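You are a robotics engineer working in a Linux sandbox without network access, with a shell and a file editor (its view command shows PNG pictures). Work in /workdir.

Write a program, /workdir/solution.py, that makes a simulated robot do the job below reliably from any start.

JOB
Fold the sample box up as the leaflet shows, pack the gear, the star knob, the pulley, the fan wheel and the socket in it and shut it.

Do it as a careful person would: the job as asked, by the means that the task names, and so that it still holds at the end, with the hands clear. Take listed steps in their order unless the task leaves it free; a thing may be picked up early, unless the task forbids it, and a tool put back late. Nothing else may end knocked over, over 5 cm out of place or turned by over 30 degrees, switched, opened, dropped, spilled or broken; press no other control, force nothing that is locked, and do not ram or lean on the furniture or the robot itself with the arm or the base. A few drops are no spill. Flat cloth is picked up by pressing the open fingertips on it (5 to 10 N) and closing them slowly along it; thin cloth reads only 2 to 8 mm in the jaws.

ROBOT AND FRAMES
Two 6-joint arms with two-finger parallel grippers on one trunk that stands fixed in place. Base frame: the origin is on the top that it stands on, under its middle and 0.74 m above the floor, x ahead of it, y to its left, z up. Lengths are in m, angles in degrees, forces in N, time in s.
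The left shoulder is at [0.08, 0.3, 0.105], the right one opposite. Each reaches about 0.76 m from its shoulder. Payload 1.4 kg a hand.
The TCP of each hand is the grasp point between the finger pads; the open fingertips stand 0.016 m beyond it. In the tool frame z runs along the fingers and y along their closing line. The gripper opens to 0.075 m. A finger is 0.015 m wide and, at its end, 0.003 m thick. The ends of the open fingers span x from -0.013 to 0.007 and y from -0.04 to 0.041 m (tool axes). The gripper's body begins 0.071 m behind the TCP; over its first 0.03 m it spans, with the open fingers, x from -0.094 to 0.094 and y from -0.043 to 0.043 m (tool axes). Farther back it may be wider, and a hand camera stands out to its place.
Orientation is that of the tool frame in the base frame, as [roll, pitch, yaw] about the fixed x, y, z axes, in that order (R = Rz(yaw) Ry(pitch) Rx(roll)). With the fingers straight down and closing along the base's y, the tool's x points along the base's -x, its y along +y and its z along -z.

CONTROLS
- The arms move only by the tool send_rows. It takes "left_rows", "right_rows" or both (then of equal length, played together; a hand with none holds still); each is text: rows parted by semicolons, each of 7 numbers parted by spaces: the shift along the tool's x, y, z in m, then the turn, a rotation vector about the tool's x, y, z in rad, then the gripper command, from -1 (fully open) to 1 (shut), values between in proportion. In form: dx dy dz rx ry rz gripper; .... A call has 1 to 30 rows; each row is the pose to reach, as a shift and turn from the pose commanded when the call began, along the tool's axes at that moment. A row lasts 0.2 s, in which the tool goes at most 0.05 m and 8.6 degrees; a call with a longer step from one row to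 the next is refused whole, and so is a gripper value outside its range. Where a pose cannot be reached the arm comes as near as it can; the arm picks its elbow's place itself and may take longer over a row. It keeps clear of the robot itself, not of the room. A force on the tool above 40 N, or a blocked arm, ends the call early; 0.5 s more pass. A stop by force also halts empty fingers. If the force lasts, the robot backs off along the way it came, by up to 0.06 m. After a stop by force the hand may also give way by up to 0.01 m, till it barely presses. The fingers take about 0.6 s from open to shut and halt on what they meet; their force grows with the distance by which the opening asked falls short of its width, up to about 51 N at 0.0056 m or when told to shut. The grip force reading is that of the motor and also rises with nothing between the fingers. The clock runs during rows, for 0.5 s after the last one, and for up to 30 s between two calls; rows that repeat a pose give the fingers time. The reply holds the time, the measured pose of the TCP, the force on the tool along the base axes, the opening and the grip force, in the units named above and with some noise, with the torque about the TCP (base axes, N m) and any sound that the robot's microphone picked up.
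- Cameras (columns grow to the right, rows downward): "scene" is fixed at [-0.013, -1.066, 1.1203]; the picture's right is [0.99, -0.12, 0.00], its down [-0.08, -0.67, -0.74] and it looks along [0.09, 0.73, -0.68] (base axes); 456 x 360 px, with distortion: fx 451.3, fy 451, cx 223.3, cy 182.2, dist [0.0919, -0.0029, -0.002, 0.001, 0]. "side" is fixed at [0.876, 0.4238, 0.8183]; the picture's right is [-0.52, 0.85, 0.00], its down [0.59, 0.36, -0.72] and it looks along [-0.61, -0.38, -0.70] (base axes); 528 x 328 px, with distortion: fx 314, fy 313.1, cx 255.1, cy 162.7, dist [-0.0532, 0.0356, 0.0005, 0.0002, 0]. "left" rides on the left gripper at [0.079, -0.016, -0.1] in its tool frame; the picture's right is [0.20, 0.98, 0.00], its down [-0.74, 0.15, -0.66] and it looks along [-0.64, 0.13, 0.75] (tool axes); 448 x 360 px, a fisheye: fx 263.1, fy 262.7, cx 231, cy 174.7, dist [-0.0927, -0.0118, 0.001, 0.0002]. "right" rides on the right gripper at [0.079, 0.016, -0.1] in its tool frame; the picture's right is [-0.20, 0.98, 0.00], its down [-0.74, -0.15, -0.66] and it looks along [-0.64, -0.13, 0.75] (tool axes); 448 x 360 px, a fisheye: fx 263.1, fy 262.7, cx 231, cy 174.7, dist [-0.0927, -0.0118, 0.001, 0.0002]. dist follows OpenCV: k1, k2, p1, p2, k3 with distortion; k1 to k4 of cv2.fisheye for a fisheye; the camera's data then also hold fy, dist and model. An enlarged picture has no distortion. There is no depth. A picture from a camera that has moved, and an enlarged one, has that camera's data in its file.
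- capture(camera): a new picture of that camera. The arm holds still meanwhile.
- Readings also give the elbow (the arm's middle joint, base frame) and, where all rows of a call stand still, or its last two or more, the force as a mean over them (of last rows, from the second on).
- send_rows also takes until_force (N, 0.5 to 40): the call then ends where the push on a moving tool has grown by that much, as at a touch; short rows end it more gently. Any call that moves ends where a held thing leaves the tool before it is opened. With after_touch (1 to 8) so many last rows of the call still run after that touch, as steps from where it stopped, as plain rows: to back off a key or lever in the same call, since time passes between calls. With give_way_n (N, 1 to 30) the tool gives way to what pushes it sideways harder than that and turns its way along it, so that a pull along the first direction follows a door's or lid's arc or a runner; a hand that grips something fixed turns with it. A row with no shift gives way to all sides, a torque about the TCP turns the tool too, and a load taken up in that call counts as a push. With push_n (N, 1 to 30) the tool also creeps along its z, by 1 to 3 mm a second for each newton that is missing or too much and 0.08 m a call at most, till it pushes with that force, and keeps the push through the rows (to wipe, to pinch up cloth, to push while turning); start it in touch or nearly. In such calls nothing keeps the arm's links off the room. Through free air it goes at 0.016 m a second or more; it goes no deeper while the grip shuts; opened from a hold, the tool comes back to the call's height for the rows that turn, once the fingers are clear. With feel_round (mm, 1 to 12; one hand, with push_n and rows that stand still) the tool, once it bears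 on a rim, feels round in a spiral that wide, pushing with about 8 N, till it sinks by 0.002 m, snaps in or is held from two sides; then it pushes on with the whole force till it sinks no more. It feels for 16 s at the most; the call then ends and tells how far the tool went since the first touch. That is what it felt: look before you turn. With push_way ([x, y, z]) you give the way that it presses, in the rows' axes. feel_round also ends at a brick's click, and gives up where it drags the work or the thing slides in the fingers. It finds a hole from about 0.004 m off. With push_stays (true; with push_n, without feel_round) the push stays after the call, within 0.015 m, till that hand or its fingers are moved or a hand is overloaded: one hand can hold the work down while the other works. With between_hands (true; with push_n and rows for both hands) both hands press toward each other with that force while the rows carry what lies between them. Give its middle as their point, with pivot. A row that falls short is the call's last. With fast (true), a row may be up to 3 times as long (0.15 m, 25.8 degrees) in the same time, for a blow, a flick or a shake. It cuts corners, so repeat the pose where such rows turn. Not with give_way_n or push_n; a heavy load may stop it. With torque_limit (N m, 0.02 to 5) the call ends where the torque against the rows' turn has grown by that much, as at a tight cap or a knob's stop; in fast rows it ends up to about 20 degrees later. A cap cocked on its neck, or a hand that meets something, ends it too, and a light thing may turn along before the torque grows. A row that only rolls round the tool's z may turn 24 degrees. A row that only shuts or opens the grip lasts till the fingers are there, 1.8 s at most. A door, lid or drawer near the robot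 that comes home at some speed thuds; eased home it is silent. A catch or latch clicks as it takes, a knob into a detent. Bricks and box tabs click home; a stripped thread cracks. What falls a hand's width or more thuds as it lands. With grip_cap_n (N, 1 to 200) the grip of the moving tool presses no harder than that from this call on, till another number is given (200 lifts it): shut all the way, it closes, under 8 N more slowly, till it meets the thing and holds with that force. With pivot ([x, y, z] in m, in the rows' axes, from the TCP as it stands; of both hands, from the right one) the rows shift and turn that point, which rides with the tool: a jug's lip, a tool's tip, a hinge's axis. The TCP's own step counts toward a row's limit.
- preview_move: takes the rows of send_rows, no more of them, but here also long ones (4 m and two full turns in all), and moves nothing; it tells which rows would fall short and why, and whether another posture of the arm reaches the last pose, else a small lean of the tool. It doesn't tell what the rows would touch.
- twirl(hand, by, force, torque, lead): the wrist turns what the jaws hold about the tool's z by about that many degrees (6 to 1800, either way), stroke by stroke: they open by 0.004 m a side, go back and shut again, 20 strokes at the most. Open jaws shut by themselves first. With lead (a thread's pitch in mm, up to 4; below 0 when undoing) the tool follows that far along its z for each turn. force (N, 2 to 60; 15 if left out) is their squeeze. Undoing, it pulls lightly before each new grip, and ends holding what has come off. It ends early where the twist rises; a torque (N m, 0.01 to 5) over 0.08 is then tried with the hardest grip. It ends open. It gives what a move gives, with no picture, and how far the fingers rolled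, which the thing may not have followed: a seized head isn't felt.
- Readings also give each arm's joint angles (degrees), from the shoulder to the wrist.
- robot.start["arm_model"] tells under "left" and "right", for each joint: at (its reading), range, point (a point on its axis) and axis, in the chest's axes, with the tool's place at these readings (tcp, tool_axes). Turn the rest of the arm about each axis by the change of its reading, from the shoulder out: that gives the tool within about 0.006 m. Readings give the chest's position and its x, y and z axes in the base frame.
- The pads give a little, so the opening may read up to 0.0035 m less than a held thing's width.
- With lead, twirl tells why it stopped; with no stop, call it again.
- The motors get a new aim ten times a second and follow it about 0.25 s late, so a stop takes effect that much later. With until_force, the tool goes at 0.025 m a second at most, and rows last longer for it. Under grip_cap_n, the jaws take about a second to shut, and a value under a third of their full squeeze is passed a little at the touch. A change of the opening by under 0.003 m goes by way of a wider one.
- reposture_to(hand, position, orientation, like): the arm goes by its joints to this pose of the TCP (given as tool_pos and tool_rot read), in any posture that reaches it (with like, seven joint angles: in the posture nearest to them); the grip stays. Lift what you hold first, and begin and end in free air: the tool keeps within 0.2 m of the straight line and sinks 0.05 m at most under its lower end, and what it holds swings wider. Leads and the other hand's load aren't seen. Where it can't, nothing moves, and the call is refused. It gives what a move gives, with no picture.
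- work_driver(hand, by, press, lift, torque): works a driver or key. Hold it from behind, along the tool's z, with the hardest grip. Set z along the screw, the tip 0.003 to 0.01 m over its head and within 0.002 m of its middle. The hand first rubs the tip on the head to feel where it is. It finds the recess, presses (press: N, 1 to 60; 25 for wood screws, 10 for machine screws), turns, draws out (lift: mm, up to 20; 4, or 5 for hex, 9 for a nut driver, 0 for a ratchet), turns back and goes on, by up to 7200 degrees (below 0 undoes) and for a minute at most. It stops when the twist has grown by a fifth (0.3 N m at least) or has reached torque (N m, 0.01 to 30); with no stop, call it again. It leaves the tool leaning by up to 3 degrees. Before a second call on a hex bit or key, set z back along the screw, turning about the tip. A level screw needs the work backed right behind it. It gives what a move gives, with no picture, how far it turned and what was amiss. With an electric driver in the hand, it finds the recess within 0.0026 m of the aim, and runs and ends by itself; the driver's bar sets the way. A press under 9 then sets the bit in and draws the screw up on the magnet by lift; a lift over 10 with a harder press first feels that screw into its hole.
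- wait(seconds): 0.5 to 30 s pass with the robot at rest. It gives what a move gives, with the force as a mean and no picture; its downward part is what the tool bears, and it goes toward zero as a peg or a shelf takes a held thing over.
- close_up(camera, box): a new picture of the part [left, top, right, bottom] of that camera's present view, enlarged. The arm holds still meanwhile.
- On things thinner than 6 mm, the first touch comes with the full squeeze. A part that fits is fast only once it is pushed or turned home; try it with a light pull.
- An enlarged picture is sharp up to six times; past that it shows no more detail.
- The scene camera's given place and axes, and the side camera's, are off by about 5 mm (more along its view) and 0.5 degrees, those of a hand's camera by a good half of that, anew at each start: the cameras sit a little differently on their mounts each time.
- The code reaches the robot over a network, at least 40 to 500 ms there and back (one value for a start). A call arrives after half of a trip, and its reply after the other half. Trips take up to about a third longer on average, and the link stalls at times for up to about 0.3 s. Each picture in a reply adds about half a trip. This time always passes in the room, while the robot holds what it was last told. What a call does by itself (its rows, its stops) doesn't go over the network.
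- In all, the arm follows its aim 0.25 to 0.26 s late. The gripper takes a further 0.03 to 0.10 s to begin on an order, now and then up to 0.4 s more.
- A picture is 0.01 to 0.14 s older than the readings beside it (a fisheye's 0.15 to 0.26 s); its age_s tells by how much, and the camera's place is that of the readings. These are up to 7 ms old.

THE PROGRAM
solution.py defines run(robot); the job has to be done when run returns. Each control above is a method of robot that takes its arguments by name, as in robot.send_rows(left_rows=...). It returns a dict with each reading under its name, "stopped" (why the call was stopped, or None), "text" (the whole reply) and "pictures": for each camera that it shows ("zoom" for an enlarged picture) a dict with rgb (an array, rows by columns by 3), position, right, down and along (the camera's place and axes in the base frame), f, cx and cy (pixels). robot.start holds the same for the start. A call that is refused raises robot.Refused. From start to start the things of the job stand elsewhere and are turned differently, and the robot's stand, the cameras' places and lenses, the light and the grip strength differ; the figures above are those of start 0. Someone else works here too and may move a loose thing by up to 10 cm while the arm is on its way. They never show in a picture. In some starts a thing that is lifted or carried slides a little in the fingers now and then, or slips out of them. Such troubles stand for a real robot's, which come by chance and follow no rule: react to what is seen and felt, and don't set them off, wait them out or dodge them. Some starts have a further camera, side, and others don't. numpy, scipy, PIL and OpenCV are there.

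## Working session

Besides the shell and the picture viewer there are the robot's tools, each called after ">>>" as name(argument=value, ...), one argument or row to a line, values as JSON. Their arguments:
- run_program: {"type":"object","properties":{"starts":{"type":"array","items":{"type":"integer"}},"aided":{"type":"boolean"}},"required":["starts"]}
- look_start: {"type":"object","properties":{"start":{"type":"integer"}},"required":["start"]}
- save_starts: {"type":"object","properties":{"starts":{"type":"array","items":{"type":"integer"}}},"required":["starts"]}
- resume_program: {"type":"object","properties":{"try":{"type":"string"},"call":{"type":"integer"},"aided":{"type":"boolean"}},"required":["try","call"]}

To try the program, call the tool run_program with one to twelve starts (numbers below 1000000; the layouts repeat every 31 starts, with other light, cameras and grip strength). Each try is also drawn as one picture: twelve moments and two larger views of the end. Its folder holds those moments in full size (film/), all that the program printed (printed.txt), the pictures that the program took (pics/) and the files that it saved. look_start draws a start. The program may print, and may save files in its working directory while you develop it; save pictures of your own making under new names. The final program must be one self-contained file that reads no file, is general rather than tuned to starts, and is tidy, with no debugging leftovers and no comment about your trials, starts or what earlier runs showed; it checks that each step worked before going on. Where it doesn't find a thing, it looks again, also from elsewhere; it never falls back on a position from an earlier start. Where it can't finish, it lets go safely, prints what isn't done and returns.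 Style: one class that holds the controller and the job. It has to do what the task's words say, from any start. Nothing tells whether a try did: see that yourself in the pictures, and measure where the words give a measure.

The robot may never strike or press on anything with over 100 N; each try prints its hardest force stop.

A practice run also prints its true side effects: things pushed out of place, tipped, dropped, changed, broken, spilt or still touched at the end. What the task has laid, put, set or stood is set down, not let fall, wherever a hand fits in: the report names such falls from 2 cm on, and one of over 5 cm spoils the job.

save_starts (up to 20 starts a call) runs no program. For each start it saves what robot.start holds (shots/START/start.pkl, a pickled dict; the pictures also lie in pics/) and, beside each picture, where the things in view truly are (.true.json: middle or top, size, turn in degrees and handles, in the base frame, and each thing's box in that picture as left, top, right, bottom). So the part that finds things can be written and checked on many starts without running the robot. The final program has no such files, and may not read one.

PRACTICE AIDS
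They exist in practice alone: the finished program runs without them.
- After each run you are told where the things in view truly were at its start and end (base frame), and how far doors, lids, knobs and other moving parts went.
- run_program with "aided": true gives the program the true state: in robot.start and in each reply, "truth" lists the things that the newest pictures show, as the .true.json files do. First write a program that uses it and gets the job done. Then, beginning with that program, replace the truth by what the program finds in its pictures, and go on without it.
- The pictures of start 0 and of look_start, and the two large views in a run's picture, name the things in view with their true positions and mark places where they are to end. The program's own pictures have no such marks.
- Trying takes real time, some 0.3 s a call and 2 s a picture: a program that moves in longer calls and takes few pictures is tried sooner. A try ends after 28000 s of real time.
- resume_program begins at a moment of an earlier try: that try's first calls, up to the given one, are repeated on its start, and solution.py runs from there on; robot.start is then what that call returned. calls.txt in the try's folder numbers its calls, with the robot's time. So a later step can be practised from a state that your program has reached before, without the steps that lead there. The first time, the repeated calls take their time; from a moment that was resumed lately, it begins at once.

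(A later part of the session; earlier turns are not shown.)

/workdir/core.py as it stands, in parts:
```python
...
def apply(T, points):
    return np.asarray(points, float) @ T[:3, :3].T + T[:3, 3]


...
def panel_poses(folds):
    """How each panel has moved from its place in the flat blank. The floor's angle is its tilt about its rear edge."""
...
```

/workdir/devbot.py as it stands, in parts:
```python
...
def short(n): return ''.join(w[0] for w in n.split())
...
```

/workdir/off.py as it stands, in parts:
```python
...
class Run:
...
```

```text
truly, at the start (base frame, m): sample box middle [0.188, 0.028, 0.002], turned 40.0 degrees; gear middle [0.453, 0.29, 0.017], turned -140.0 degrees; sample box inside top [0.187, 0.029, 0.003], turned 40.0 degrees; star knob middle [0.391, 0.239, 0.017], turned -140.0 degrees; pulley middle [0.503, 0.23, 0.017], turned -140.0 degrees; fan wheel middle [0.441, 0.179, 0.017], turned -140.0 degrees; socket middle [0.553, 0.17, 0.017], turned -140.0 degrees; sample board middle [0.468, 0.209, 0.004], turned -140.0 degrees; sample box right back ear middle [0.207, 0.173, 0.002], turned to 0.0 degrees (shut 90.0, open 0.0); sample box right side middle [0.271, 0.098, 0.002], turned to 0.0 degrees (shut 90.0, open 0.0); sample box inner wall middle [0.285, -0.087, 0.002], turned to 0.0 degrees (shut 90.0, open 0.0); sample box right lid wing middle [0.137, 0.242, 0.002], turned to 0.0 degrees (shut 90.0, open 0.0); sample box wall top middle [0.269, -0.068, 0.002], turned to -0.0 degrees (shut 90.0, open 0.0); sample box right front ear middle [0.337, 0.02, 0.002], turned to -0.0 degrees (shut 90.0, open 0.0); sample box left front ear middle [0.17, -0.12, 0.002], turned to -0.0 degrees (shut 90.0, open 0.0); sample box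 front wall middle [0.252, -0.048, 0.002], turned to -0.0 degrees (shut 90.0, open 0.0)
truly, at the end (base frame, m): sample box middle [0.31, -0.017, 0.002], turned 45.0 degrees; gear middle [0.453, 0.29, 0.017], turned -140.0 degrees; sample box inside top [0.309, -0.015, 0.003], turned 45.0 degrees; star knob middle [0.391, 0.239, 0.017], turned -140.0 degrees; pulley middle [0.503, 0.23, 0.017], turned -140.0 degrees; fan wheel middle [0.441, 0.179, 0.017], turned -140.0 degrees; socket middle [0.553, 0.17, 0.017], turned -140.0 degrees; sample box inner wall middle [0.367, -0.074, 0.048], turned to 63.4 degrees (shut 90.0, open 0.0); sample box left front ear middle [0.321, -0.113, 0.026], turned to 84.2 degrees (shut 90.0, open 0.0); sample box wall top middle [0.383, -0.09, 0.041], turned to 52.5 degrees (shut 90.0, open 0.0); sample box front wall middle [0.374, -0.081, 0.02], turned to 52.6 degrees (shut 90.0, open 0.0); sample box back wall middle [0.24, 0.054, 0.002], turned to 0.1 degrees (shut 90.0, open 0.0); sample box left side middle [0.247, -0.078, 0.024], turned to 85.9 degrees (shut 90.0, open 0.0); sample box right back ear middle [0.304, 0.116, 0.024], turned to -0.8 degrees (shut 90.0, open 0.0); sample box left back ear middle [0.176, -0.011, 0.024], turned to -7.4 degrees (shut 90.0, open 0.0); sample box right front ear middle [0.406, -0.029, 0.026], turned to 84.2 degrees (shut 90.0, open 0.0)
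truly, parts that move: sample box right back ear turns from 90 (shut) to 0 (open) degrees: 0 at the start, -10.3 to 0.1 on the way, -0.8 at the end; sample box right side turns from 90 (shut) to 0 (open) degrees: 0 at the start, 0 to 139.4 on the way, 88.3 at the end; sample box inner wall turns from 90 (shut) to 0 (open) degrees: 0 at the start, 0 to 110.7 on the way, 63.4 at the end; sample box right lid wing turns from 90 (shut) to 0 (open) degrees: 0 at the start, 0 to 0 on the way, 0 at the end; sample box wall top turns from 90 (shut) to 0 (open) degrees: -0 at the start, -0 to 104.3 on the way, 52.5 at the end; sample box right front ear turns from 90 (shut) to 0 (open) degrees: -0 at the start, -10.3 to 144.9 on the way, 84.2 at the end; sample box left front ear turns from 90 (shut) to 0 (open) degrees: -0 at the start, -19.5 to 137.6 on the way, 84.2 at the end; sample box front wall turns from 90 (shut) to 0 (open) degrees: -0 at the start, -0 to 92.2 on the way, 52.6 at the end
TROUBLE could not roll the inner wall home after raise the front wall

start 102: the program ran to its end; ended at 1196 s after 639 calls; force stops 0; side effects: none; picture: runs/054_start102/film.png
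truly, at the start (base frame, m): sample box middle [0.22, 0.027, 0.002], turned 44.0 degrees; gear middle [0.446, 0.218, 0.017], turned 48.0 degrees; sample box inside top [0.218, 0.028, 0.003], turned 44.0 degrees; star knob middle [0.5, 0.278, 0.017], turned 48.0 degrees; pulley middle [0.388, 0.271, 0.017], turned 48.0 degrees; fan wheel middle [0.442, 0.33, 0.017], turned 48.0 degrees; socket middle [0.33, 0.323, 0.017], turned 48.0 degrees; sample board middle [0.419, 0.296, 0.004], turned 48.0 degrees; sample box right back ear middle [0.228, 0.173, 0.002], turned to 0.0 degrees (shut 90.0, open 0.0); sample box right side middle [0.298, 0.103, 0.002], turned to 0.0 degrees (shut 90.0, open 0.0); sample box inner wall middle [0.325, -0.081, 0.002], turned to 0.0 degrees (shut 90.0, open 0.0); sample box wall top middle [0.307, -0.063, 0.002], turned to -0.0 degrees (shut 90.0, open 0.0); sample box right lid wing middle [0.153, 0.236, 0.002], turned to 0.0 degrees (shut 90.0, open 0.0); sample box left front ear middle [0.213, -0.122, 0.002], turned to -0.0 degrees (shut 90.0, open 0.0); sample box right front ear middle [0.369, 0.03, 0.002], turned to -0.0 degrees (shut 90.0, open 0.0); sample box front wall middle [0.289, -0.044, 0.002], turned to -0.0 degrees (shut 90.0, open 0.0)
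truly, at the end (base frame, m): sample box middle [0.311, -0.031, 0.002], turned 0.0 degrees; gear middle [0.271, 0.002, 0.012], turned -61.0 degrees; sample box inside top [0.311, -0.029, 0.003], turned 0.0 degrees; star knob middle [0.358, 0.003, 0.012], turned 49.0 degrees; pulley middle [0.264, -0.065, 0.012], turned 25.0 degrees; fan wheel middle [0.362, -0.061, 0.012], turned 43.0 degrees; socket middle [0.312, -0.031, 0.012], turned 28.0 degrees; sample board middle [0.419, 0.296, 0.004], turned 48.0 degrees; sample box wall top middle [0.311, -0.104, 0.047], turned to 89.1 degrees (shut 90.0, open 0.0); sample box front wall middle [0.311, -0.108, 0.024], turned to 89.3 degrees (shut 90.0, open 0.0); sample box right front ear middle [0.37, -0.104, 0.024], turned to 89.6 degrees (shut 90.0, open 0.0); sample box inner wall middle [0.311, -0.1, 0.025], turned to 90.0 degrees (shut 90.0, open 0.0); sample box lid flap middle [0.311, -0.097, 0.025], turned to 87.4 degrees (shut 90.0, open 0.0); sample box left front ear middle [0.253, -0.104, 0.024], turned to 89.6 degrees (shut 90.0, open 0.0); sample box back wall middle [0.311, 0.046, 0.024], turned to 88.8 degrees (shut 90.0, open 0.0); sample box right back ear middle [0.372, 0.043, 0.024], turned to 89.5 degrees (shut 90.0, open 0.0)
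truly, parts that move: sample box right back ear turns from 90 (shut) to 0 (open) degrees: 0 at the start, -10.9 to 145.2 on the way, 89.5 at the end; sample box right side turns from 90 (shut) to 0 (open) degrees: 0 at the start, 0 to 139.7 on the way, 89.2 at the end; sample box inner wall turns from 90 (shut) to 0 (open) degrees: 0 at the start, 0 to 110 on the way, 90 at the end; sample box wall top turns from 90 (shut) to 0 (open) degrees: -0 at the start, -0 to 100.8 on the way, 89.1 at the end; sample box right lid wing turns from 90 (shut) to 0 (open) degrees: 0 at the start, 0 to 154 on the way, 89.8 at the end; sample box left front ear turns from 90 (shut) to 0 (open) degrees: -0 at the start, -21.7 to 138.8 on the way, 89.6 at the end; sample box right front ear turns from 90 (shut) to 0 (open) degrees: -0 at the start, -10.9 to 145.6 on the way, 89.6 at the end; sample box front wall turns from 90 (shut) to 0 (open) degrees: -0 at the start, -0.1 to 91.8 on the way, 89.3 at the end
DONE after shut the lid

start 108: the program ran to its end; ended at 673 s after 499 calls; force stops 0; side effects: none; picture: runs/054_start108/film.png
truly, at the start (base frame, m): sample box middle [0.225, 0.061, 0.002], turned 37.0 degrees; gear middle [0.558, 0.211, 0.017], turned 61.0 degrees; sample box inside top [0.224, 0.063, 0.003], turned 37.0 degrees; star knob middle [0.597, 0.281, 0.017], turned 61.0 degrees; pulley middle [0.49, 0.249, 0.017], turned 61.0 degrees; fan wheel middle [0.529, 0.319, 0.017], turned 61.0 degrees; socket middle [0.422, 0.288, 0.017], turned 61.0 degrees; sample board middle [0.515, 0.281, 0.004], turned 61.0 degrees; sample box right back ear middle [0.252, 0.206, 0.002], turned to 0.0 degrees (shut 90.0, open 0.0);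 sample box right side middle [0.312, 0.127, 0.002], turned to 0.0 degrees (shut 90.0, open 0.0); sample box right lid wing middle [0.185, 0.277, 0.002], turned to 0.0 degrees (shut 90.0, open 0.0); sample box right front ear middle [0.373, 0.046, 0.002], turned to -0.0 degrees (shut 90.0, open 0.0); sample box inner wall middle [0.316, -0.059, 0.002], turned to 0.0 degrees (shut 90.0, open 0.0); sample box wall top middle [0.301, -0.038, 0.002], turned to -0.0 degrees (shut 90.0, open 0.0); sample box back wall middle [0.165, 0.14, 0.002], turned to -0.0 degrees (shut 90.0, open 0.0); sample box left front ear middle [0.2, -0.086, 0.002], turned to -0.0 degrees (shut 90.0, open 0.0)
truly, at the end (base frame, m): sample box middle [0.305, -0.02, 0.002], turned 45.0 degrees; gear middle [0.558, 0.211, 0.017], turned 61.0 degrees; sample box inside top [0.304, -0.019, 0.003], turned 45.0 degrees; star knob middle [0.597, 0.281, 0.017], turned 61.0 degrees; pulley middle [0.49, 0.249, 0.017], turned 61.0 degrees; fan wheel middle [0.529, 0.319, 0.017], turned 61.0 degrees; socket middle [0.422, 0.288, 0.017], turned 61.0 degrees; sample box left front ear middle [0.307, -0.124, 0.035], turned to 85.3 degrees (shut 90.0, open 0.0); sample box inner wall middle [0.375, -0.09, 0.016], turned to 94.9 degrees (shut 90.0, open 0.0); sample box back wall middle [0.235, 0.051, 0.002], turned to 0.2 degrees (shut 90.0, open 0.0); sample box left back ear middle [0.167, -0.018, 0.021], turned to -0.9 degrees (shut 90.0, open 0.0); sample box front wall middle [0.375, -0.09, 0.006], turned to 10.3 degrees (shut 90.0, open 0.0); sample box wall top middle [0.39, -0.106, 0.013], turned to 75.9 degrees (shut 90.0, open 0.0); sample box left side middle [0.236, -0.088, 0.022], turned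 to 62.8 degrees (shut 90.0, open 0.0); sample box right front ear middle [0.408, -0.023, 0.034], turned to 87.2 degrees (shut 90.0, open 0.0); sample box right back ear middle [0.304, 0.118, 0.021], turned to -0.8 degrees (shut 90.0, open 0.0)
truly, parts that move: sample box right back ear turns from 90 (shut) to 0 (open) degrees: 0 at the start, -11.4 to 0.1 on the way, -0.8 at the end; sample box right side turns from 90 (shut) to 0 (open) degrees: 0 at the start, 0 to 139.9 on the way, 63.5 at the end; sample box right lid wing turns from 90 (shut) to 0 (open) degrees: 0 at the start, 0 to 0.1 on the way, 0.1 at the end; sample box right front ear turns from 90 (shut) to 0 (open) degrees: -0 at the start, -11.4 to 145.5 on the way, 87.2 at the end; sample box inner wall turns from 90 (shut) to 0 (open) degrees: 0 at the start, 0 to 108.7 on the way, 94.9 at the end; sample box wall top turns from 90 (shut) to 0 (open) degrees: -0 at the start, -0 to 101.1 on the way, 75.9 at the end; sample box back wall turns from 90 (shut) to 0 (open) degrees: -0 at the start, -0.1 to 0.4 on the way, 0.2 at the end; sample box left front ear turns from 90 (shut) to 0 (open) degrees: -0 at the start, -4.2 to 140.3 on the way, 85.3 at the end
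TROUBLE could not roll the inner wall home after raise the front wall

start 113: the program ran to its end; ended at 649 s after 421 calls; force stops 0; side effects: none; picture: runs/054_start113/film.png
truly, at the start (base frame, m): sample box middle [0.233, 0.062, 0.002], turned 57.0 degrees; gear middle [0.514, 0.391, 0.017], turned -147.0 degrees; sample box inside top [0.232, 0.063, 0.003], turned 57.0 degrees; star knob middle [0.447, 0.347, 0.017], turned -147.0 degrees; pulley middle [0.557, 0.326, 0.017], turned -147.0 degrees; fan wheel middle [0.49, 0.282, 0.017], turned -147.0 degrees; socket middle [0.6, 0.261, 0.017], turned -147.0 degrees; sample board middle [0.52, 0.309, 0.004], turned -147.0 degrees; sample box right side middle [0.293, 0.153, 0.002], turned to 0.0 degrees (shut 90.0, open 0.0); sample box right front ear middle [0.378, 0.098, 0.002], turned to -0.0 degrees (shut 90.0, open 0.0); sample box right back ear middle [0.21, 0.207, 0.002], turned to 0.0 degrees (shut 90.0, open 0.0); sample box left front ear middle [0.259, -0.085, 0.002], turned to -0.0 degrees (shut 90.0, open 0.0); sample box right lid wing middle [0.123, 0.252, 0.002], turned to 0.0 degrees (shut 90.0, open 0.0); sample box inner wall middle [0.36, -0.02, 0.002], turned to 0.0 degrees (shut 90.0, open 0.0); sample box wall top middle [0.338, -0.006, 0.002], turned to -0.0 degrees (shut 90.0, open 0.0); sample box front wall middle [0.316, 0.008, 0.002], turned to -0.0 degrees (shut 90.0, open 0.0)
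truly, at the end (base frame, m): sample box middle [0.306, -0.016, 0.002], turned 47.0 degrees; gear middle [0.514, 0.391, 0.017], turned -147.0 degrees; sample box inside top [0.305, -0.015, 0.003], turned 47.0 degrees; star knob middle [0.447, 0.347, 0.017], turned -147.0 degrees; pulley middle [0.557, 0.326, 0.017], turned -147.0 degrees; fan wheel middle [0.49, 0.282, 0.017], turned -147.0 degrees; socket middle [0.6, 0.261, 0.017], turned -147.0 degrees; sample box inner wall middle [0.366, -0.073, 0.053], turned to 56.7 degrees (shut 90.0, open 0.0); sample box wall top middle [0.381, -0.087, 0.041], turned to 45.9 degrees (shut 90.0, open 0.0); sample box front wall middle [0.372, -0.078, 0.019], turned to 52.2 degrees (shut 90.0, open 0.0); sample box left front ear middle [0.32, -0.114, 0.027], turned to 81.8 degrees (shut 90.0, open 0.0); sample box right back ear middle [0.296, 0.117, 0.024], turned to -0.6 degrees (shut 90.0, open 0.0); sample box back wall middle [0.234, 0.052, 0.002], turned to 0.0 degrees (shut 90.0, open 0.0); sample box right side middle [0.367, 0.049, 0.024], turned to 82.5 degrees (shut 90.0, open 0.0); sample box right front ear middle [0.403, -0.024, 0.028], turned to 83.6 degrees (shut 90.0, open 0.0); sample box left side middle [0.245, -0.081, 0.024], turned to 82.8 degrees (shut 90.0, open 0.0)
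truly, parts that move: sample box right side turns from 90 (shut) to 0 (open) degrees: 0 at the start, 0 to 138.5 on the way, 82.5 at the end; sample box right front ear turns from 90 (shut) to 0 (open) degrees: -0 at the start, -8.4 to 145.9 on the way, 83.6 at the end; sample box right back ear turns from 90 (shut) to 0 (open) degrees: 0 at the start, -8.4 to 0 on the way, -0.6 at the end; sample box left front ear turns from 90 (shut) to 0 (open) degrees: -0 at the start, -18.1 to 138.5 on the way, 81.8 at the end; sample box right lid wing turns from 90 (shut) to 0 (open) degrees: 0 at the start, 0 to 0.1 on the way, 0.1 at the end; sample box inner wall turns from 90 (shut) to 0 (open) degrees: 0 at the start, 0 to 110.4 on the way, 56.7 at the end; sample box wall top turns from 90 (shut) to 0 (open) degrees: -0 at the start, -0 to 101.9 on the way, 45.9 at the end; sample box front wall turns from 90 (shut) to 0 (open) degrees: -0 at the start, -9.6 to 92 on the way, 52.2 at the end
TROUBLE could not roll the inner wall home after raise the front wall

start 118: the program ran to its end; ended at 968 s after 742 calls; force stops 0; side effects: none; picture: runs/054_start118/film.png
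truly, at the start (base frame, m): sample box middle [0.265, 0.107, 0.002], turned 40.0 degrees; gear middle [0.478, 0.186, 0.017], turned 40.0 degrees; sample box inside top [0.264, 0.108, 0.003], turned 40.0 degrees; star knob middle [0.539, 0.238, 0.017], turned 40.0 degrees; pulley middle [0.428, 0.246, 0.017], turned 40.0 degrees; fan wheel middle [0.489, 0.297, 0.017], turned 40.0 degrees; socket middle [0.377, 0.305, 0.017], turned 40.0 degrees; sample board middle [0.462, 0.267, 0.004], turned 40.0 degrees; sample box right back ear middle [0.285, 0.253, 0.002], turned to 0.0 degrees (shut 90.0, open 0.0); sample box right side middle [0.349, 0.177, 0.002], turned to 0.0 degrees (shut 90.0, open 0.0); sample box right lid wing middle [0.215, 0.321, 0.002], turned to 0.0 degrees (shut 90.0, open 0.0); sample box right front ear middle [0.414, 0.099, 0.002], turned to -0.0 degrees (shut 90.0, open 0.0); sample box back wall middle [0.201, 0.183, 0.002], turned to -0.0 degrees (shut 90.0, open 0.0); sample box lid middle [0.141, 0.255, 0.002], turned to 0.0 degrees (shut 90.0, open 0.0); sample box front wall middle [0.329, 0.031, 0.002], turned to -0.0 degrees (shut 90.0, open 0.0); sample box wall top middle [0.346, 0.011, 0.002], turned to -0.0 degrees (shut 90.0, open 0.0)
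truly, at the end (base frame, m): sample box middle [0.314, -0.056, 0.002], turned -2.0 degrees; sample box inside top [0.314, -0.054, 0.003], turned -2.0 degrees; star knob middle [0.364, -0.024, 0.012], turned 37.0 degrees; pulley middle [0.268, -0.08, 0.012], turned 83.0 degrees; fan wheel middle [0.363, -0.087, 0.012], turned 27.0 degrees; socket middle [0.317, -0.015, 0.012], turned -2.0 degrees; sample board middle [0.462, 0.267, 0.004], turned 40.0 degrees; sample box wall top middle [0.311, -0.129, 0.047], turned to 89.1 degrees (shut 90.0, open 0.0); sample box front wall middle [0.311, -0.132, 0.024], turned to 89.4 degrees (shut 90.0, open 0.0); sample box inner wall middle [0.311, -0.125, 0.024], turned to 90.0 degrees (shut 90.0, open 0.0); sample box right side middle [0.4, -0.059, 0.024], turned to 90.1 degrees (shut 90.0, open 0.0); sample box lid middle [0.318, 0.034, 0.106], turned to 52.8 degrees (shut 90.0, open 0.0); sample box left side middle [0.228, -0.052, 0.024], turned to 90.7 degrees (shut 90.0, open 0.0); sample box lid flap middle [0.317, 0.01, 0.191], turned to 18.5 degrees (shut 90.0, open 0.0); sample box left lid wing middle [0.236, 0.021, 0.105], turned to 92.1 degrees (shut 90.0, open 0.0); sample box back wall middle [0.318, 0.036, 0.019], turned to 49.8 degrees (shut 90.0, open 0.0)
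truly, parts that move: sample box right back ear turns from 90 (shut) to 0 (open) degrees: 0 at the start, -5.3 to 147.4 on the way, 86.9 at the end; sample box right side turns from 90 (shut) to 0 (open) degrees: 0 at the start, 0 to 137 on the way, 90.1 at the end; sample box right lid wing turns from 90 (shut) to 0 (open) degrees: 0 at the start, 0 to 158.7 on the way, 91.7 at the end; sample box right front ear turns from 90 (shut) to 0 (open) degrees: -0 at the start, -5.3 to 143.3 on the way, 89.6 at the end; sample box back wall turns from 90 (shut) to 0 (open) degrees: -0 at the start, -0.1 to 90.6 on the way, 49.8 at the end; sample box lid turns from 90 (shut) to 0 (open) degrees: 0 at the start, -2 to 90.9 on the way, 52.8 at the end; sample box front wall turns from 90 (shut) to 0 (open) degrees: -0 at the start, -0 to 92.2 on the way, 89.4 at the end; sample box wall top turns from 90 (shut) to 0 (open) degrees: -0 at the start, -0 to 99.4 on the way, 89.1 at the end
TROUBLE could not shut the lid after pack the socket

start 120: the program ran to its end; ended at 595 s after 394 calls; force stops 0; side effects: none; picture: runs/054_start120/film.png
truly, at the start (base frame, m): sample box middle [0.213, 0.012, 0.002], turned 50.0 degrees; gear middle [0.501, 0.287, 0.017], turned 131.0 degrees; sample box inside top [0.212, 0.013, 0.003], turned 50.0 degrees; star knob middle [0.449, 0.347, 0.017], turned 131.0 degrees; pulley middle [0.443, 0.235, 0.017], turned 131.0 degrees; fan wheel middle [0.39, 0.296, 0.017], turned 131.0 degrees; socket middle [0.384, 0.184, 0.017], turned 131.0 degrees; sample board middle [0.421, 0.269, 0.004], turned 131.0 degrees; sample box inner wall middle [0.328, -0.086, 0.002], turned to 0.0 degrees (shut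 90.0, open 0.0); sample box right side middle [0.284, 0.095, 0.002], turned to 0.0 degrees (shut 90.0, open 0.0); sample box right back ear middle [0.208, 0.158, 0.002], turned to 0.0 degrees (shut 90.0, open 0.0); sample box left front ear middle [0.221, -0.137, 0.002], turned to -0.0 degrees (shut 90.0, open 0.0); sample box wall top middle [0.309, -0.069, 0.002], turned to -0.0 degrees (shut 90.0, open 0.0); sample box front wall middle [0.289, -0.053, 0.002], turned to -0.0 degrees (shut 90.0, open 0.0); sample box right front ear middle [0.361, 0.029, 0.002], turned to -0.0 degrees (shut 90.0, open 0.0); sample box right lid wing middle [0.127, 0.214, 0.002], turned to 0.0 degrees (shut 90.0, open 0.0)
truly, at the end (base frame, m): sample box middle [0.307, -0.019, 0.002], turned 46.0 degrees; gear middle [0.501, 0.287, 0.017], turned 131.0 degrees; sample box inside top [0.306, -0.017, 0.003], turned 46.0 degrees; star knob middle [0.449, 0.347, 0.017], turned 131.0 degrees; pulley middle [0.443, 0.235, 0.017], turned 131.0 degrees; fan wheel middle [0.39, 0.296, 0.017], turned 131.0 degrees; socket middle [0.384, 0.184, 0.017], turned 131.0 degrees; sample box inner wall middle [0.368, -0.077, 0.053], turned to 56.9 degrees (shut 90.0, open 0.0); sample box wall top middle [0.382, -0.091, 0.04], turned to 46.2 degrees (shut 90.0, open 0.0); sample box left front ear middle [0.321, -0.116, 0.027], turned to 81.6 degrees (shut 90.0, open 0.0); sample box front wall middle [0.373, -0.082, 0.019], turned to 51.5 degrees (shut 90.0, open 0.0); sample box back wall middle [0.236, 0.05, 0.002], turned to 0.1 degrees (shut 90.0, open 0.0); sample box right back ear middle [0.3, 0.116, 0.023], turned to -5.2 degrees (shut 90.0, open 0.0); sample box left back ear middle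 [0.172, -0.018, 0.023], turned to -9.3 degrees (shut 90.0, open 0.0); sample box right front ear middle [0.406, -0.028, 0.027], turned to 81.7 degrees (shut 90.0, open 0.0); sample box right side middle [0.369, 0.046, 0.024], turned to 82.7 degrees (shut 90.0, open 0.0)
truly, parts that move: sample box inner wall turns from 90 (shut) to 0 (open) degrees: 0 at the start, 0 to 111.1 on the way, 56.9 at the end; sample box right side turns from 90 (shut) to 0 (open) degrees: 0 at the start, 0 to 142.1 on the way, 82.7 at the end; sample box right back ear turns from 90 (shut) to 0 (open) degrees: 0 at the start, -17 to 0.2 on the way, -5.2 at the end; sample box left front ear turns from 90 (shut) to 0 (open) degrees: -0 at the start, -22 to 138.4 on the way, 81.6 at the end; sample box wall top turns from 90 (shut) to 0 (open) degrees: -0 at the start, -0 to 99.7 on the way, 46.2 at the end; sample box front wall turns from 90 (shut) to 0 (open) degrees: -0 at the start, -0 to 91.9 on the way, 51.5 at the end; sample box right front ear turns from 90 (shut) to 0 (open) degrees: -0 at the start, -17.1 to 148.2 on the way, 81.7 at the end; sample box right lid wing turns from 90 (shut) to 0 (open) degrees: 0 at the start, 0 to 0.1 on the way, 0 at the end
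TROUBLE could not roll the inner wall home after raise the front wall
```

```bash
cd /workdir; for s in 3 12 94 97 102 118 18 100 108 113 120; do echo "--- $s"; awk '/MARK.*raise the front wall/{f=1} f{print} /MARK.*roll the inner/{exit}' runs/054_start$s/dev.txt | grep -v "holder\|plan\|station\|MARK\| roll r\| roll l\|look  |" | cut -c1-150 | head -9; done
```

```text
--- 3
209 look rfe=81 | err box [1.3 0.1] -0.1  share 0.87 cpu 0.1
212 upright r at [0.2 -71 52] lag [-0.2 -1.4 -0.3] F [1.4 -3.1 1.2] w 33.2 fw=83 lfe=96 rfe=94 wt=61
226 down r at [1.4 -62 10.3] lag [-1.4 -0.3 -2.8] F [0.8 -1.1 4.2] w 33.4 iw=47
228 shut r at [1.3 -73 8.7] lag [-1.3 1.5 -1.1] F [-0.1 -0.4 1.2] w 8.6 iw=108 rfe=89 rs=88 wt=71
  >> 231 heard: click, click
232 press r at [-2.1 -71 44] lag [2.1 -1.1 5.3] F [1.4 0.1 21] w 0.2 iw=89 wt=90
--- 12
212 look rfe=81 | err box [0.3 -0.1] 0.1 rs+5 share 0.84 cpu 0.1
216 upright r at [0.4 -71 51] lag [-0.4 -1.2 -0.1] F [1.7 -2.4 1.0] w 33.2 fw=86 lfe=97 rfe=96 wt=58
230 down r at [1.4 -63 9.8] lag [-1.4 0.0 -2.3] F [-2.8 -0.9 2.6] w 33.3 iw=47
232 shut r at [1.8 -74 9.8] lag [-1.8 2.4 -2.2] F [-1.2 -0.6 7.0] w 8.4 iw=108 rs=88 wt=71
236 press r at [-3.8 -72 45] lag [3.8 0.1 4.3] F [1.1 1.3 23] w 0.0 wt=70
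240 press r at [33 -70 44] lag [2.3 -1.9 5.4] F [-2.3 -0.7 24] w 0.0 
244 press r at [-38 -70 45] lag [2.8 -2.0 4.4] F [0.7 -0.0 22] w 0.0 iw=107 ls=88
roll the inner wall home: the tabs have not clicked home
262 down r at [-1.1 -62 5.8] lag [1.1 -0.5 0.2] F [-3.3 1.0 -0.3] w 32.7 
--- 94
223 look rfe=81 | err box [0.8 -0.4] -0.4 wt+3 lfe-3 share 0.81 cpu 0.1
227 upright r at [-1.1 -71 52] lag [1.1 -0.5 -0.6] F [-0.4 0.6 0.4] w 33.3 fw=85 lfe=97 rfe=95 wt=62
241 down r at [0.8 -62 9.9] lag [-0.8 -1.0 -2.4] F [0.1 -0.3 3.7] w 33.5 iw=47 rfe=89
243 shut r at [0.7 -73 9.9] lag [-0.7 1.5 -2.4] F [0.1 -2.0 4.3] w 8.6 iw=107 rs=88 wt=73
  >> 246 heard: click, click
247 press r at [-2.6 -73 45] lag [2.6 0.6 4.4] F [-0.9 0.4 23] w 0.0 iw=89 wt=90
--- 97
229 look rfe=76 | err box [2.6 -0.7] 0.3 rfe-4 share 0.81 cpu 0.1
233 upright r at [-0.5 -71 51] lag [0.5 -0.7 -0.2] F [-1.5 0.4 0.3] w 32.8 moved [-2.6 0.3] -0 fw=85 lfe=96 rfe=99 wt=63
247 down r at [-0.2 -63 7.2] lag [0.2 0.8 0.4] F [-5.8 0.5 0.7] w 34.7 iw=49 wt=96
249 shut r at [0.0 -74 7.3] lag [-0.0 2.1 0.3] F [-4.0 -1.1 0.2] w 8.4 iw=108 wt=71
  >> 252 heard: click, click
253 press r at [-3.9 -72 44] lag [3.9 0.0 5.2] F [-0.4 0.3 24] w 0.2 iw=88 wt=90
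--- 102
212 look rfe=83 | err box [0.5 -0.2] -0.4 rs+4 share 0.80 cpu 0.1
216 upright r at [-0.0 -70 52] lag [0.0 -1.7 -0.5] F [1.8 -0.8 1.6] w 32.7 fw=85 lfe=94 rfe=94 wt=62
230 down r at [1.0 -61 9.8] lag [-1.0 -1.0 -2.2] F [0.4 1.1 3.2] w 33.4 iw=47 ls=90
232 shut r at [1.0 -73 9.6] lag [-1.0 1.3 -2.1] F [2.4 -1.3 5.3] w 8.4 iw=110 rfe=89 rs=88 wt=70
236 press r at [-3.6 -72 46] lag [3.6 0.2 3.6] F [0.1 0.6 25] w 0.0 iw=107
240 press r at [32 -72 46] lag [3.1 0.1 3.9] F [-0.1 0.3 26] w 0.0 
244 press r at [-39 -71 46] lag [3.8 -0.5 4.0] F [0.2 0.9 26] w 0.0 ls=88
roll the inner wall home: the tabs have not clicked home
262 down r at [-0.7 -62 6.9] lag [0.7 -0.3 -0.9] F [2.5 0.4 0.9] w 33.0 
--- 118
210 look rfe=81 | err box [1.0 0.3] -0.1 lfe-6 rfe-3 share 0.86 cpu 0.1
213 upright r at [-0.7 -71 52] lag [0.7 -1.4 -0.4] F [1.9 -1.9 1.8] w 33.2 fw=86 lfe=97 rfe=98 wt=60
227 down r at [0.9 -63 9.2] lag [-0.9 0.9 -1.6] F [-3.3 0.9 3.5] w 33.4 iw=47 rfe=89
229 shut r at [1.0 -74 9.1] lag [-1.0 2.2 -1.6] F [1.5 -1.6 4.3] w 8.6 iw=108 rs=88 wt=71
  >> 232 heard: click, click
233 press r at [-2.5 -72 45] lag [2.5 -0.2 4.2] F [-0.6 -1.0 23] w 0.0 iw=88 wt=90
237 look fw=89 | err box [1.1 0.1] -0.2  share 0.91 cpu 0.1
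--- 18
211 look rfe=76 | err box [1.2 0.1] -0.0 wt-3 rfe-6 share 0.85 cpu 0.1
215 upright r at [0.2 -71 51] lag [-0.2 -0.8 -0.2] F [0.9 -0.9 0.7] w 33.0 fw=87 lfe=99 rfe=101 wt=61
229 down r at [2.0 -62 10.3] lag [-2.0 -0.2 -2.7] F [0.6 -0.4 4.0] w 33.2 iw=47
231 shut r at [2.0 -74 10.0] lag [-2.0 2.3 -2.4] F [-6.2 -0.4 2.3] w 8.6 iw=108 lfe=89 rs=88 wt=71
235 press r at [-3.3 -72 46] lag [3.3 -0.2 4.0] F [1.9 -0.9 27] w 0.0 wt=70
239 press r at [31 -72 45] lag [3.7 0.4 4.3] F [-1.1 0.5 25] w 0.0 
243 press r at [-39 -71 45] lag [3.5 -1.3 4.2] F [-1.3 -0.0 24] w 0.0 iw=106 ls=88
roll the inner wall home: the tabs have not clicked home
  >> 260 stopped in row 11 (right hand): the force on the tool passed its limit at 48 N (the readings are from after the stop); the commanded pose is 
--- 100
210 look rfe=82 | err box [2.3 -0.3] 0.0  share 0.91 cpu 0.1
214 upright r at [0.5 -71 52] lag [-0.5 -0.5 -0.5] F [-1.6 0.3 0.2] w 33.1 fw=85 lfe=97 rfe=97 wt=63
228 down r at [1.4 -63 10.6] lag [-1.4 0.7 -3.0] F [-2.5 -0.5 3.8] w 33.1 iw=48 rfe=91
230 shut r at [1.6 -74 10.2] lag [-1.6 2.5 -2.7] F [4.7 0.4 5.5] w 8.4 iw=107 rfe=89 rs=88 wt=72
234 press r at [-3.4 -72 45] lag [3.4 0.4 4.4] F [-0.8 0.4 25] w 0.0 wt=70
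238 press r at [32 -72 46] lag [3.2 0.1 3.1] F [-2.2 0.3 25] w 0.0 
242 press r at [-39 -72 46] lag [3.9 0.2 3.3] F [-0.5 0.1 24] w 0.0 ls=88
roll the inner wall home: the tabs have not clicked home
260 down r at [-19.6 -63 7.2] lag [-0.4 0.5 -1.2] F [2.4 -0.3 0.6] w 33.0 
--- 108
217 look moved [-2.5 0.9] -0 rfe=82 | err box [2.8 -0.8] 0.4  share 0.84 cpu 0.1
221 upright r at [0.6 -71 52] lag [-0.6 -1.1 -0.6] F [-1.3 1.1 0.7] w 33.0 moved [-2.6 0.3] -0 fw=85 lfe=98 rfe=96 wt=61
235 down r at [1.7 -62 8.7] lag [-1.7 -0.2 -1.1] F [-6.2 1.2 0.0] w 33.2 iw=48 lfe=91
237 shut r at [1.7 -73 9.9] lag [-1.7 1.4 -2.3] F [-0.3 -0.1 0.5] w 8.4 iw=108 rfe=89 rs=88 wt=71
241 press r at [-2.4 -71 46] lag [2.4 -0.6 3.6] F [-1.4 0.7 24] w 0.0 
245 press r at [32 -72 46] lag [2.7 0.2 3.5] F [-0.1 -0.7 26] w 0.0 
249 press r at [-38 -70 46] lag [3.1 -1.6 3.8] F [-0.6 0.1 24] w 0.0 iw=106 ls=88
roll the inner wall home: the tabs have not clicked home
260 look moved [-1.7 2.3] 0  | err box [1.6 -1.5] -0.2 ls+3 rfe-5 share 0.87 cpu 0.1
--- 113
239 look moved [-2.6 -0.1] -0 rfe=83 | err box [2.6 0.1] 0.1  share 0.87 cpu 0.1
243 upright r at [0.5 -71 52] lag [-0.5 -1.1 -0.4] F [1.6 -2.3 0.7] w 32.7 moved [-2.6 -0.1] -0 fw=85 lfe=96 rfe=97 wt=62
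257 down r at [1.7 -63 10.5] lag [-1.7 0.0 -3.0] F [0.3 0.3 5.9] w 33.4 moved [-2.6 -0.1] 0 iw=47 rfe=90
259 shut r at [2.1 -73 10.4] lag [-2.1 1.2 -2.8] F [-2.4 -2.3 3.6] w 8.6 moved [-2.6 -0.1] 0 iw=109 rs=88 wt=70
263 press r at [-3.1 -71 46] lag [3.1 -0.6 3.6] F [-0.6 0.2 25] w 0.0 iw=107
267 press r at [32 -72 46] lag [3.0 -0.5 3.6] F [0.5 0.1 25] w 0.0 
271 press r at [-38 -71 46] lag [3.4 -0.7 3.7] F [0.0 0.0 23] w 0.0 moved [-2.5 -0.4] 0 ls=88
277 look moved [-2.6 -0.8] 0  | err box [2.7 -0.3] -0.3 rs+3 share 0.84 cpu 0.3
roll the inner wall home: the tabs have not clicked home
--- 120
218 upright r at [0.1 -71 54] lag [-0.1 -0.5 -2.6] F [-1.8 1.3 0.5] w 33.1 fw=83 lfe=92 rfe=92 wt=58
232 down r at [2.0 -62 12.5] lag [-2.0 -0.6 -5.0] F [0.1 -0.4 5.2] w 33.3 iw=47 rfe=90
234 shut r at [1.7 -72 12.0] lag [-1.7 0.9 -4.5] F [-2.1 0.2 5.6] w 8.3 fw=90 iw=110 wt=70
238 press r at [-3.4 -72 47] lag [3.4 -0.1 2.2] F [0.4 1.2 22] w 0.0 iw=107
242 press r at [32 -72 46] lag [3.3 -0.3 3.3] F [-0.4 -1.2 23] w 0.0 rs=88
246 press r at [-38 -72 48] lag [3.2 0.1 1.8] F [0.7 0.4 21] w 0.0 
roll the inner wall home: the tabs have not clicked home
262 look ls=88 | err box [-1.2 -1.8] -0.1 wt-4 rfe-3 lfe-4 share 0.80 cpu 0.1
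264 down r at [-0.2 -62 9.6] lag [0.2 -0.7 -3.6] F [0.4 -0.1 2.2] w 32.8 
```

```bash
cd /workdir && cat > t40.py <<'EOF'
from off import *
import re
for name in sys.argv[1:]:
    R=Run(name);print('---',name);f={}
    txt=open(R.dir+'/dev.txt').read();k=0
    for m in re.finditer(r'^(\d+) (shut|press|down) (.) at (\[.*?\]).*?w (\S+)',txt,re.M):
        n=int(m[1]);T={t['name'][11:]:t for t in R.calls[n]['truth']}
        if 'lid' in T and T['lid']['now']>20: break
        f.update({k:T[k]['now'] for k in('front wall','wall top','inner wall','left front ear','right front ear','left side','right side') if k in T})
        P=panel_poses({**FLAT,**f});tab=apply(P['inner wall'],(0,-173.5,1.5))
        heard=R.calls[n-1]['r'].get('heard')
        if m[2]=='down': continue
        print(n,m[2],m[4],m[5],' '.join('%s %.1f'%(short(k),v) for k,v in f.items()),'tab y %.2f z %.2f'%tuple(tab[1:]),heard or '','' if 'inner wall' in T else 'STALE')
        k+=1
        if heard or k>=LIM if (LIM:=int(os.environ.get('LIM',3))) else 0: break
EOF
python3 t40.py 053_start2 053_start5 054_start{3,94,97,118,18,100,108,113,120}; LIM=20 python3 t40.py 054_start12 054_start102
```

```text
--- 053_start2
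229 shut [1.6 -74 8.7] 8.3 fw 89.8 wt 73.5 iw 106.8 lfe 89.6 rfe 89.6 rs 89.3 tab y -70.32 z 3.53  
233 press [-1.5 -72 45] 0.0 fw 89.7 wt 90.3 iw 88.7 lfe 89.6 rfe 89.6 rs 89.2 tab y -69.01 z 1.61 click, click 
--- 053_start5
230 shut [1.9 -73 11.1] 8.6 fw 89.8 wt 73.2 iw 107.1 lfe 89.6 rfe 89.6 rs 88.4 tab y -70.33 z 3.56  
234 press [-3.4 -71 46] 0.0 fw 89.7 wt 90.3 iw 88.8 lfe 89.6 rfe 89.6 rs 89.2 tab y -69.09 z 1.61 click, click 
--- 054_start3
228 shut [1.3 -73 8.7] 8.6 fw 90.0 wt 71.7 iw 108.5 lfe 89.6 rfe 89.6 rs 88.3 tab y -70.30 z 3.70  
232 press [-2.1 -71 44] 0.2 fw 89.7 wt 90.1 iw 89.0 lfe 89.6 rfe 89.6 rs 89.2 tab y -69.09 z 1.63 click, click 
--- 054_start94
243 shut [0.7 -73 9.9] 8.6 fw 90.0 wt 73.0 iw 107.3 lfe 89.6 rfe 89.6 rs 88.4 tab y -70.33 z 3.56  
247 press [-2.6 -73 45] 0.0 fw 89.7 wt 90.1 iw 89.0 lfe 89.6 rfe 89.6 rs 89.2 tab y -69.09 z 1.63 click, click 
--- 054_start97
249 shut [0.0 -74 7.3] 8.4 fw 90.0 wt 71.4 iw 108.8 lfe 89.6 rfe 89.6 rs 88.3 tab y -70.31 z 3.74  
253 press [-3.9 -72 44] 0.2 fw 89.7 wt 90.6 iw 88.5 lfe 89.6 rfe 89.6 rs 89.2 tab y -69.09 z 1.57 click, click 
--- 054_start118
229 shut [1.0 -74 9.1] 8.6 fw 90.0 wt 71.7 iw 108.5 lfe 89.6 rfe 89.6 rs 88.3 tab y -70.30 z 3.70  
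233 press [-2.5 -72 45] 0.0 fw 89.7 wt 90.3 iw 88.8 lfe 89.6 rfe 89.6 rs 89.2 tab y -69.09 z 1.61 click, click 
--- 054_start18
231 shut [2.0 -74 10.0] 8.6 fw 90.0 wt 71.9 iw 108.3 lfe 89.6 rfe 89.6 rs 88.4 tab y -70.29 z 3.68  
235 press [-3.3 -72 46] 0.0 fw 89.6 wt 70.2 iw 107.4 lfe 89.6 rfe 89.6 rs 88.3 tab y -68.32 z 3.97  
239 press [31 -72 45] 0.0 fw 89.6 wt 70.3 iw 106.9 lfe 89.6 rfe 89.6 rs 88.3 tab y -68.01 z 3.97  
--- 054_start100
230 shut [1.6 -74 10.2] 8.4 fw 90.0 wt 72.8 iw 107.5 lfe 89.6 rfe 89.6 rs 88.4 tab y -70.34 z 3.58  
234 press [-3.4 -72 45] 0.0 fw 89.7 wt 70.1 iw 107.8 lfe 89.6 rfe 89.6 rs 88.3 tab y -68.56 z 3.95  
238 press [32 -72 46] 0.0 fw 89.6 wt 70.2 iw 107.4 lfe 89.6 rfe 89.6 rs 88.3 tab y -68.32 z 3.97  
--- 054_start108
237 shut [1.7 -73 9.9] 8.4 fw 89.9 wt 71.6 iw 108.6 lfe 89.6 rfe 89.6 rs 88.3 tab y -70.30 z 3.73  
241 press [-2.4 -71 46] 0.0 fw 89.7 wt 70.1 iw 107.6 lfe 89.6 rfe 89.6 rs 88.3 tab y -68.40 z 3.96  
245 press [32 -72 46] 0.0 fw 89.6 wt 70.2 iw 107.1 lfe 89.6 rfe 89.6 rs 88.3 tab y -68.09 z 3.98  
--- 054_start113
259 shut [2.1 -73 10.4] 8.6 fw 90.0 wt 70.3 iw 109.8 lfe 89.6 rfe 89.6 rs 88.3 tab y -70.27 z 3.86  
263 press [-3.1 -71 46] 0.0 fw 89.7 wt 70.1 iw 107.7 lfe 89.6 rfe 89.6 rs 88.3 tab y -68.48 z 3.96  
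267 press [32 -72 46] 0.0 fw 89.6 wt 70.2 iw 107.2 lfe 89.6 rfe 89.6 rs 88.3 tab y -68.17 z 3.97  
--- 054_start120
234 shut [1.7 -72 12.0] 8.3 fw 90.0 wt 70.2 iw 110.0 lfe 89.6 rfe 89.6 ls 88.8 tab y -70.35 z 3.87  
238 press [-3.4 -72 47] 0.0 fw 89.7 wt 70.0 iw 107.9 lfe 89.6 rfe 89.6 ls 88.7 tab y -68.56 z 3.96  
242 press [32 -72 46] 0.0 fw 89.7 wt 70.2 iw 107.5 lfe 89.6 rfe 89.6 ls 88.7 rs 88.3 tab y -68.40 z 3.95  
--- 054_start12
232 shut [1.8 -74 9.8] 8.4 fw 90.1 wt 71.7 iw 108.6 lfe 89.6 rfe 89.6 rs 88.3 tab y -70.37 z 3.69  
236 press [-3.8 -72 45] 0.0 fw 89.7 wt 70.1 iw 107.8 lfe 89.6 rfe 89.6 rs 88.3 tab y -68.56 z 3.95  
240 press [33 -70 44] 0.0 fw 89.7 wt 70.1 iw 107.4 lfe 89.6 rfe 89.6 rs 88.3 tab y -68.25 z 3.97  
244 press [-38 -70 45] 0.0 fw 89.7 wt 70.2 iw 107.0 lfe 89.6 rfe 89.6 rs 88.3 ls 88.3 tab y -68.01 z 3.97  
264 shut [-0.0 -73 6.3] 8.3 fw 90.0 wt 71.9 iw 108.4 lfe 89.6 rfe 89.6 rs 88.4 ls 88.3 tab y -70.37 z 3.68  
268 press [-0.3 -71 44] 0.0 fw 89.6 wt 88.2 iw 90.9 lfe 89.6 rfe 89.6 rs 89.1 ls 88.3 tab y -69.10 z 1.87 click, click 
--- 054_start102
232 shut [1.0 -73 9.6] 8.4 fw 90.0 wt 70.2 iw 110.0 lfe 89.6 rfe 89.6 ls 90.4 rs 88.3 tab y -70.35 z 3.87  
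236 press [-3.6 -72 46] 0.0 fw 89.7 wt 70.1 iw 107.7 lfe 89.6 rfe 89.6 ls 90.4 rs 88.3 tab y -68.48 z 3.96  
240 press [32 -72 46] 0.0 fw 89.6 wt 70.2 iw 107.2 lfe 89.6 rfe 89.6 ls 90.4 rs 88.3 tab y -68.17 z 3.97  
244 press [-39 -71 46] 0.0 fw 89.6 wt 70.4 iw 106.7 lfe 89.6 rfe 89.6 ls 88.3 rs 88.3 tab y -67.92 z 3.97  
264 shut [0.2 -73 6.7] 8.4 fw 90.1 wt 71.8 iw 108.4 lfe 89.6 rfe 89.6 ls 88.3 rs 88.4 tab y -70.29 z 3.68  
268 press [-0.5 -71 45] 0.0 fw 89.7 wt 90.6 iw 88.5 lfe 89.6 rfe 89.6 ls 88.3 rs 89.2 tab y -69.09 z 1.57 click, click 
```

```bash
cd /workdir; tail -22 runs/054_start0/dev.txt | cut -c1-200; echo; tail -16 runs/054_start3/dev.txt | cut -c1-250
```

```text
180 station [304 -9.2] 46 merit 1.00 
  plan lfe m0.99: r (60, 0.5, 28, 0) | l (180, 15, -95) [45 55]
  >> 181 right hand out of reach, approached as far as the arm can: row 1 (row 1: the arm would meet the other arm; short by 0.03 m and 7.0 degrees)
fold the left front ear: the right arm was stopped: out of reach
181 station [304 -9.2] 46 merit 1.00 
  plan lfe m1.08: r (60, 0.5, 28, 0) | l (225, 15, 95) [45 55]
  >> 182 right hand out of reach, approached as far as the arm can: row 1 (row 1: the arm would meet the other arm; short by 0.029 m and 7.0 degrees)
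fold the left front ear: the right arm was stopped: out of reach
182 station [304 -9.2] 46 merit 1.00 
  plan lfe m0.93: r (90, 0.5, 28, 15) | l (135, 15, -95) [45 35]
  >> 183 right hand out of reach, approached as far as the arm can: row 1 (row 1: the arm would meet the other arm; short by 0.029 m and 7.0 degrees)
fold the left front ear: the right arm was stopped: out of reach
183 station [304 -9.2] 46 merit 1.00 
  plan lfe m1.00: r (120, 0, 28, 0) | l (225, 30, 50) [45 55]
  >> 184 right hand out of reach, approached as far as the arm can: row 1 (row 1: the arm would meet the other arm; short by 0.031 m and 7.0 degrees)
fold the left front ear: the right arm was stopped: out of reach
184 station [304 -9.2] 46 merit 1.00 
  plan lfe m1.19: r (90, 0.5, 28, 0) | l (180, 30, -95) [45 55]
  >> 185 right hand out of reach, approached as far as the arm can: row 1 (row 1: the arm would meet the other arm; short by 0.032 m and 7.0 degrees)
fold the left front ear: the right arm was stopped: out of reach
TROUBLE could not fold the left front ear
end n 185 t 290 real 520 cpu 24

236 station [411 -36] 45 merit 0.50 
  plan  m1.00: r ('left side', 0, 1, 0) 
242 look ls=89 | err box [0.7 -1.5] -0.2  share 0.86 cpu 0.1
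245 pinch r at [-86 0.2 23] lag [-0.1 -0.2 0.1] F [-0.6 -0.6 0.6] w 2.5 
251 look moved [1.6 2.5] 0  | err box [0.6 -2.0] -0.3  share 0.81 cpu 0.1
  plan lbe m0.79: r (270, 0, 28, -15) | l (135, 15, -50) [50 20]
256 look  | err box [0.5 -1.9] -0.2  share 0.88 cpu 0.1
261 look  | err box [0.4 -1.9] -0.1  share 0.87 cpu 0.1
  holder l z -0.5 lean 15 F [-2.3 0.6 21]
263 over r at [-65 44 15.1] lag [4.3 1.5 1.0] F [4.4 1.4 0.6] w 0.0 lbe=151
  >> 265 right hand out of reach, approached as far as the arm can: row 9 (row 9: the arm would meet the other arm; short by 0.005 m and 0.0 degrees)
  >> 266 right hand out of reach, approached as far as the arm can: row 3 (row 3: the arm would meet the other arm; short by 0.012 m and 0.0 degrees)
fold the left back ear: the right arm was stopped: out of reach
  >> 267 right hand out of reach, approached as far as the arm can: row 3 (row 3: the arm would meet the other arm; short by 0.011 m and 0.0 degrees)
TROUBLE the right arm was stopped: out of reach
end n 267 t 453 real 800 cpu 28
```

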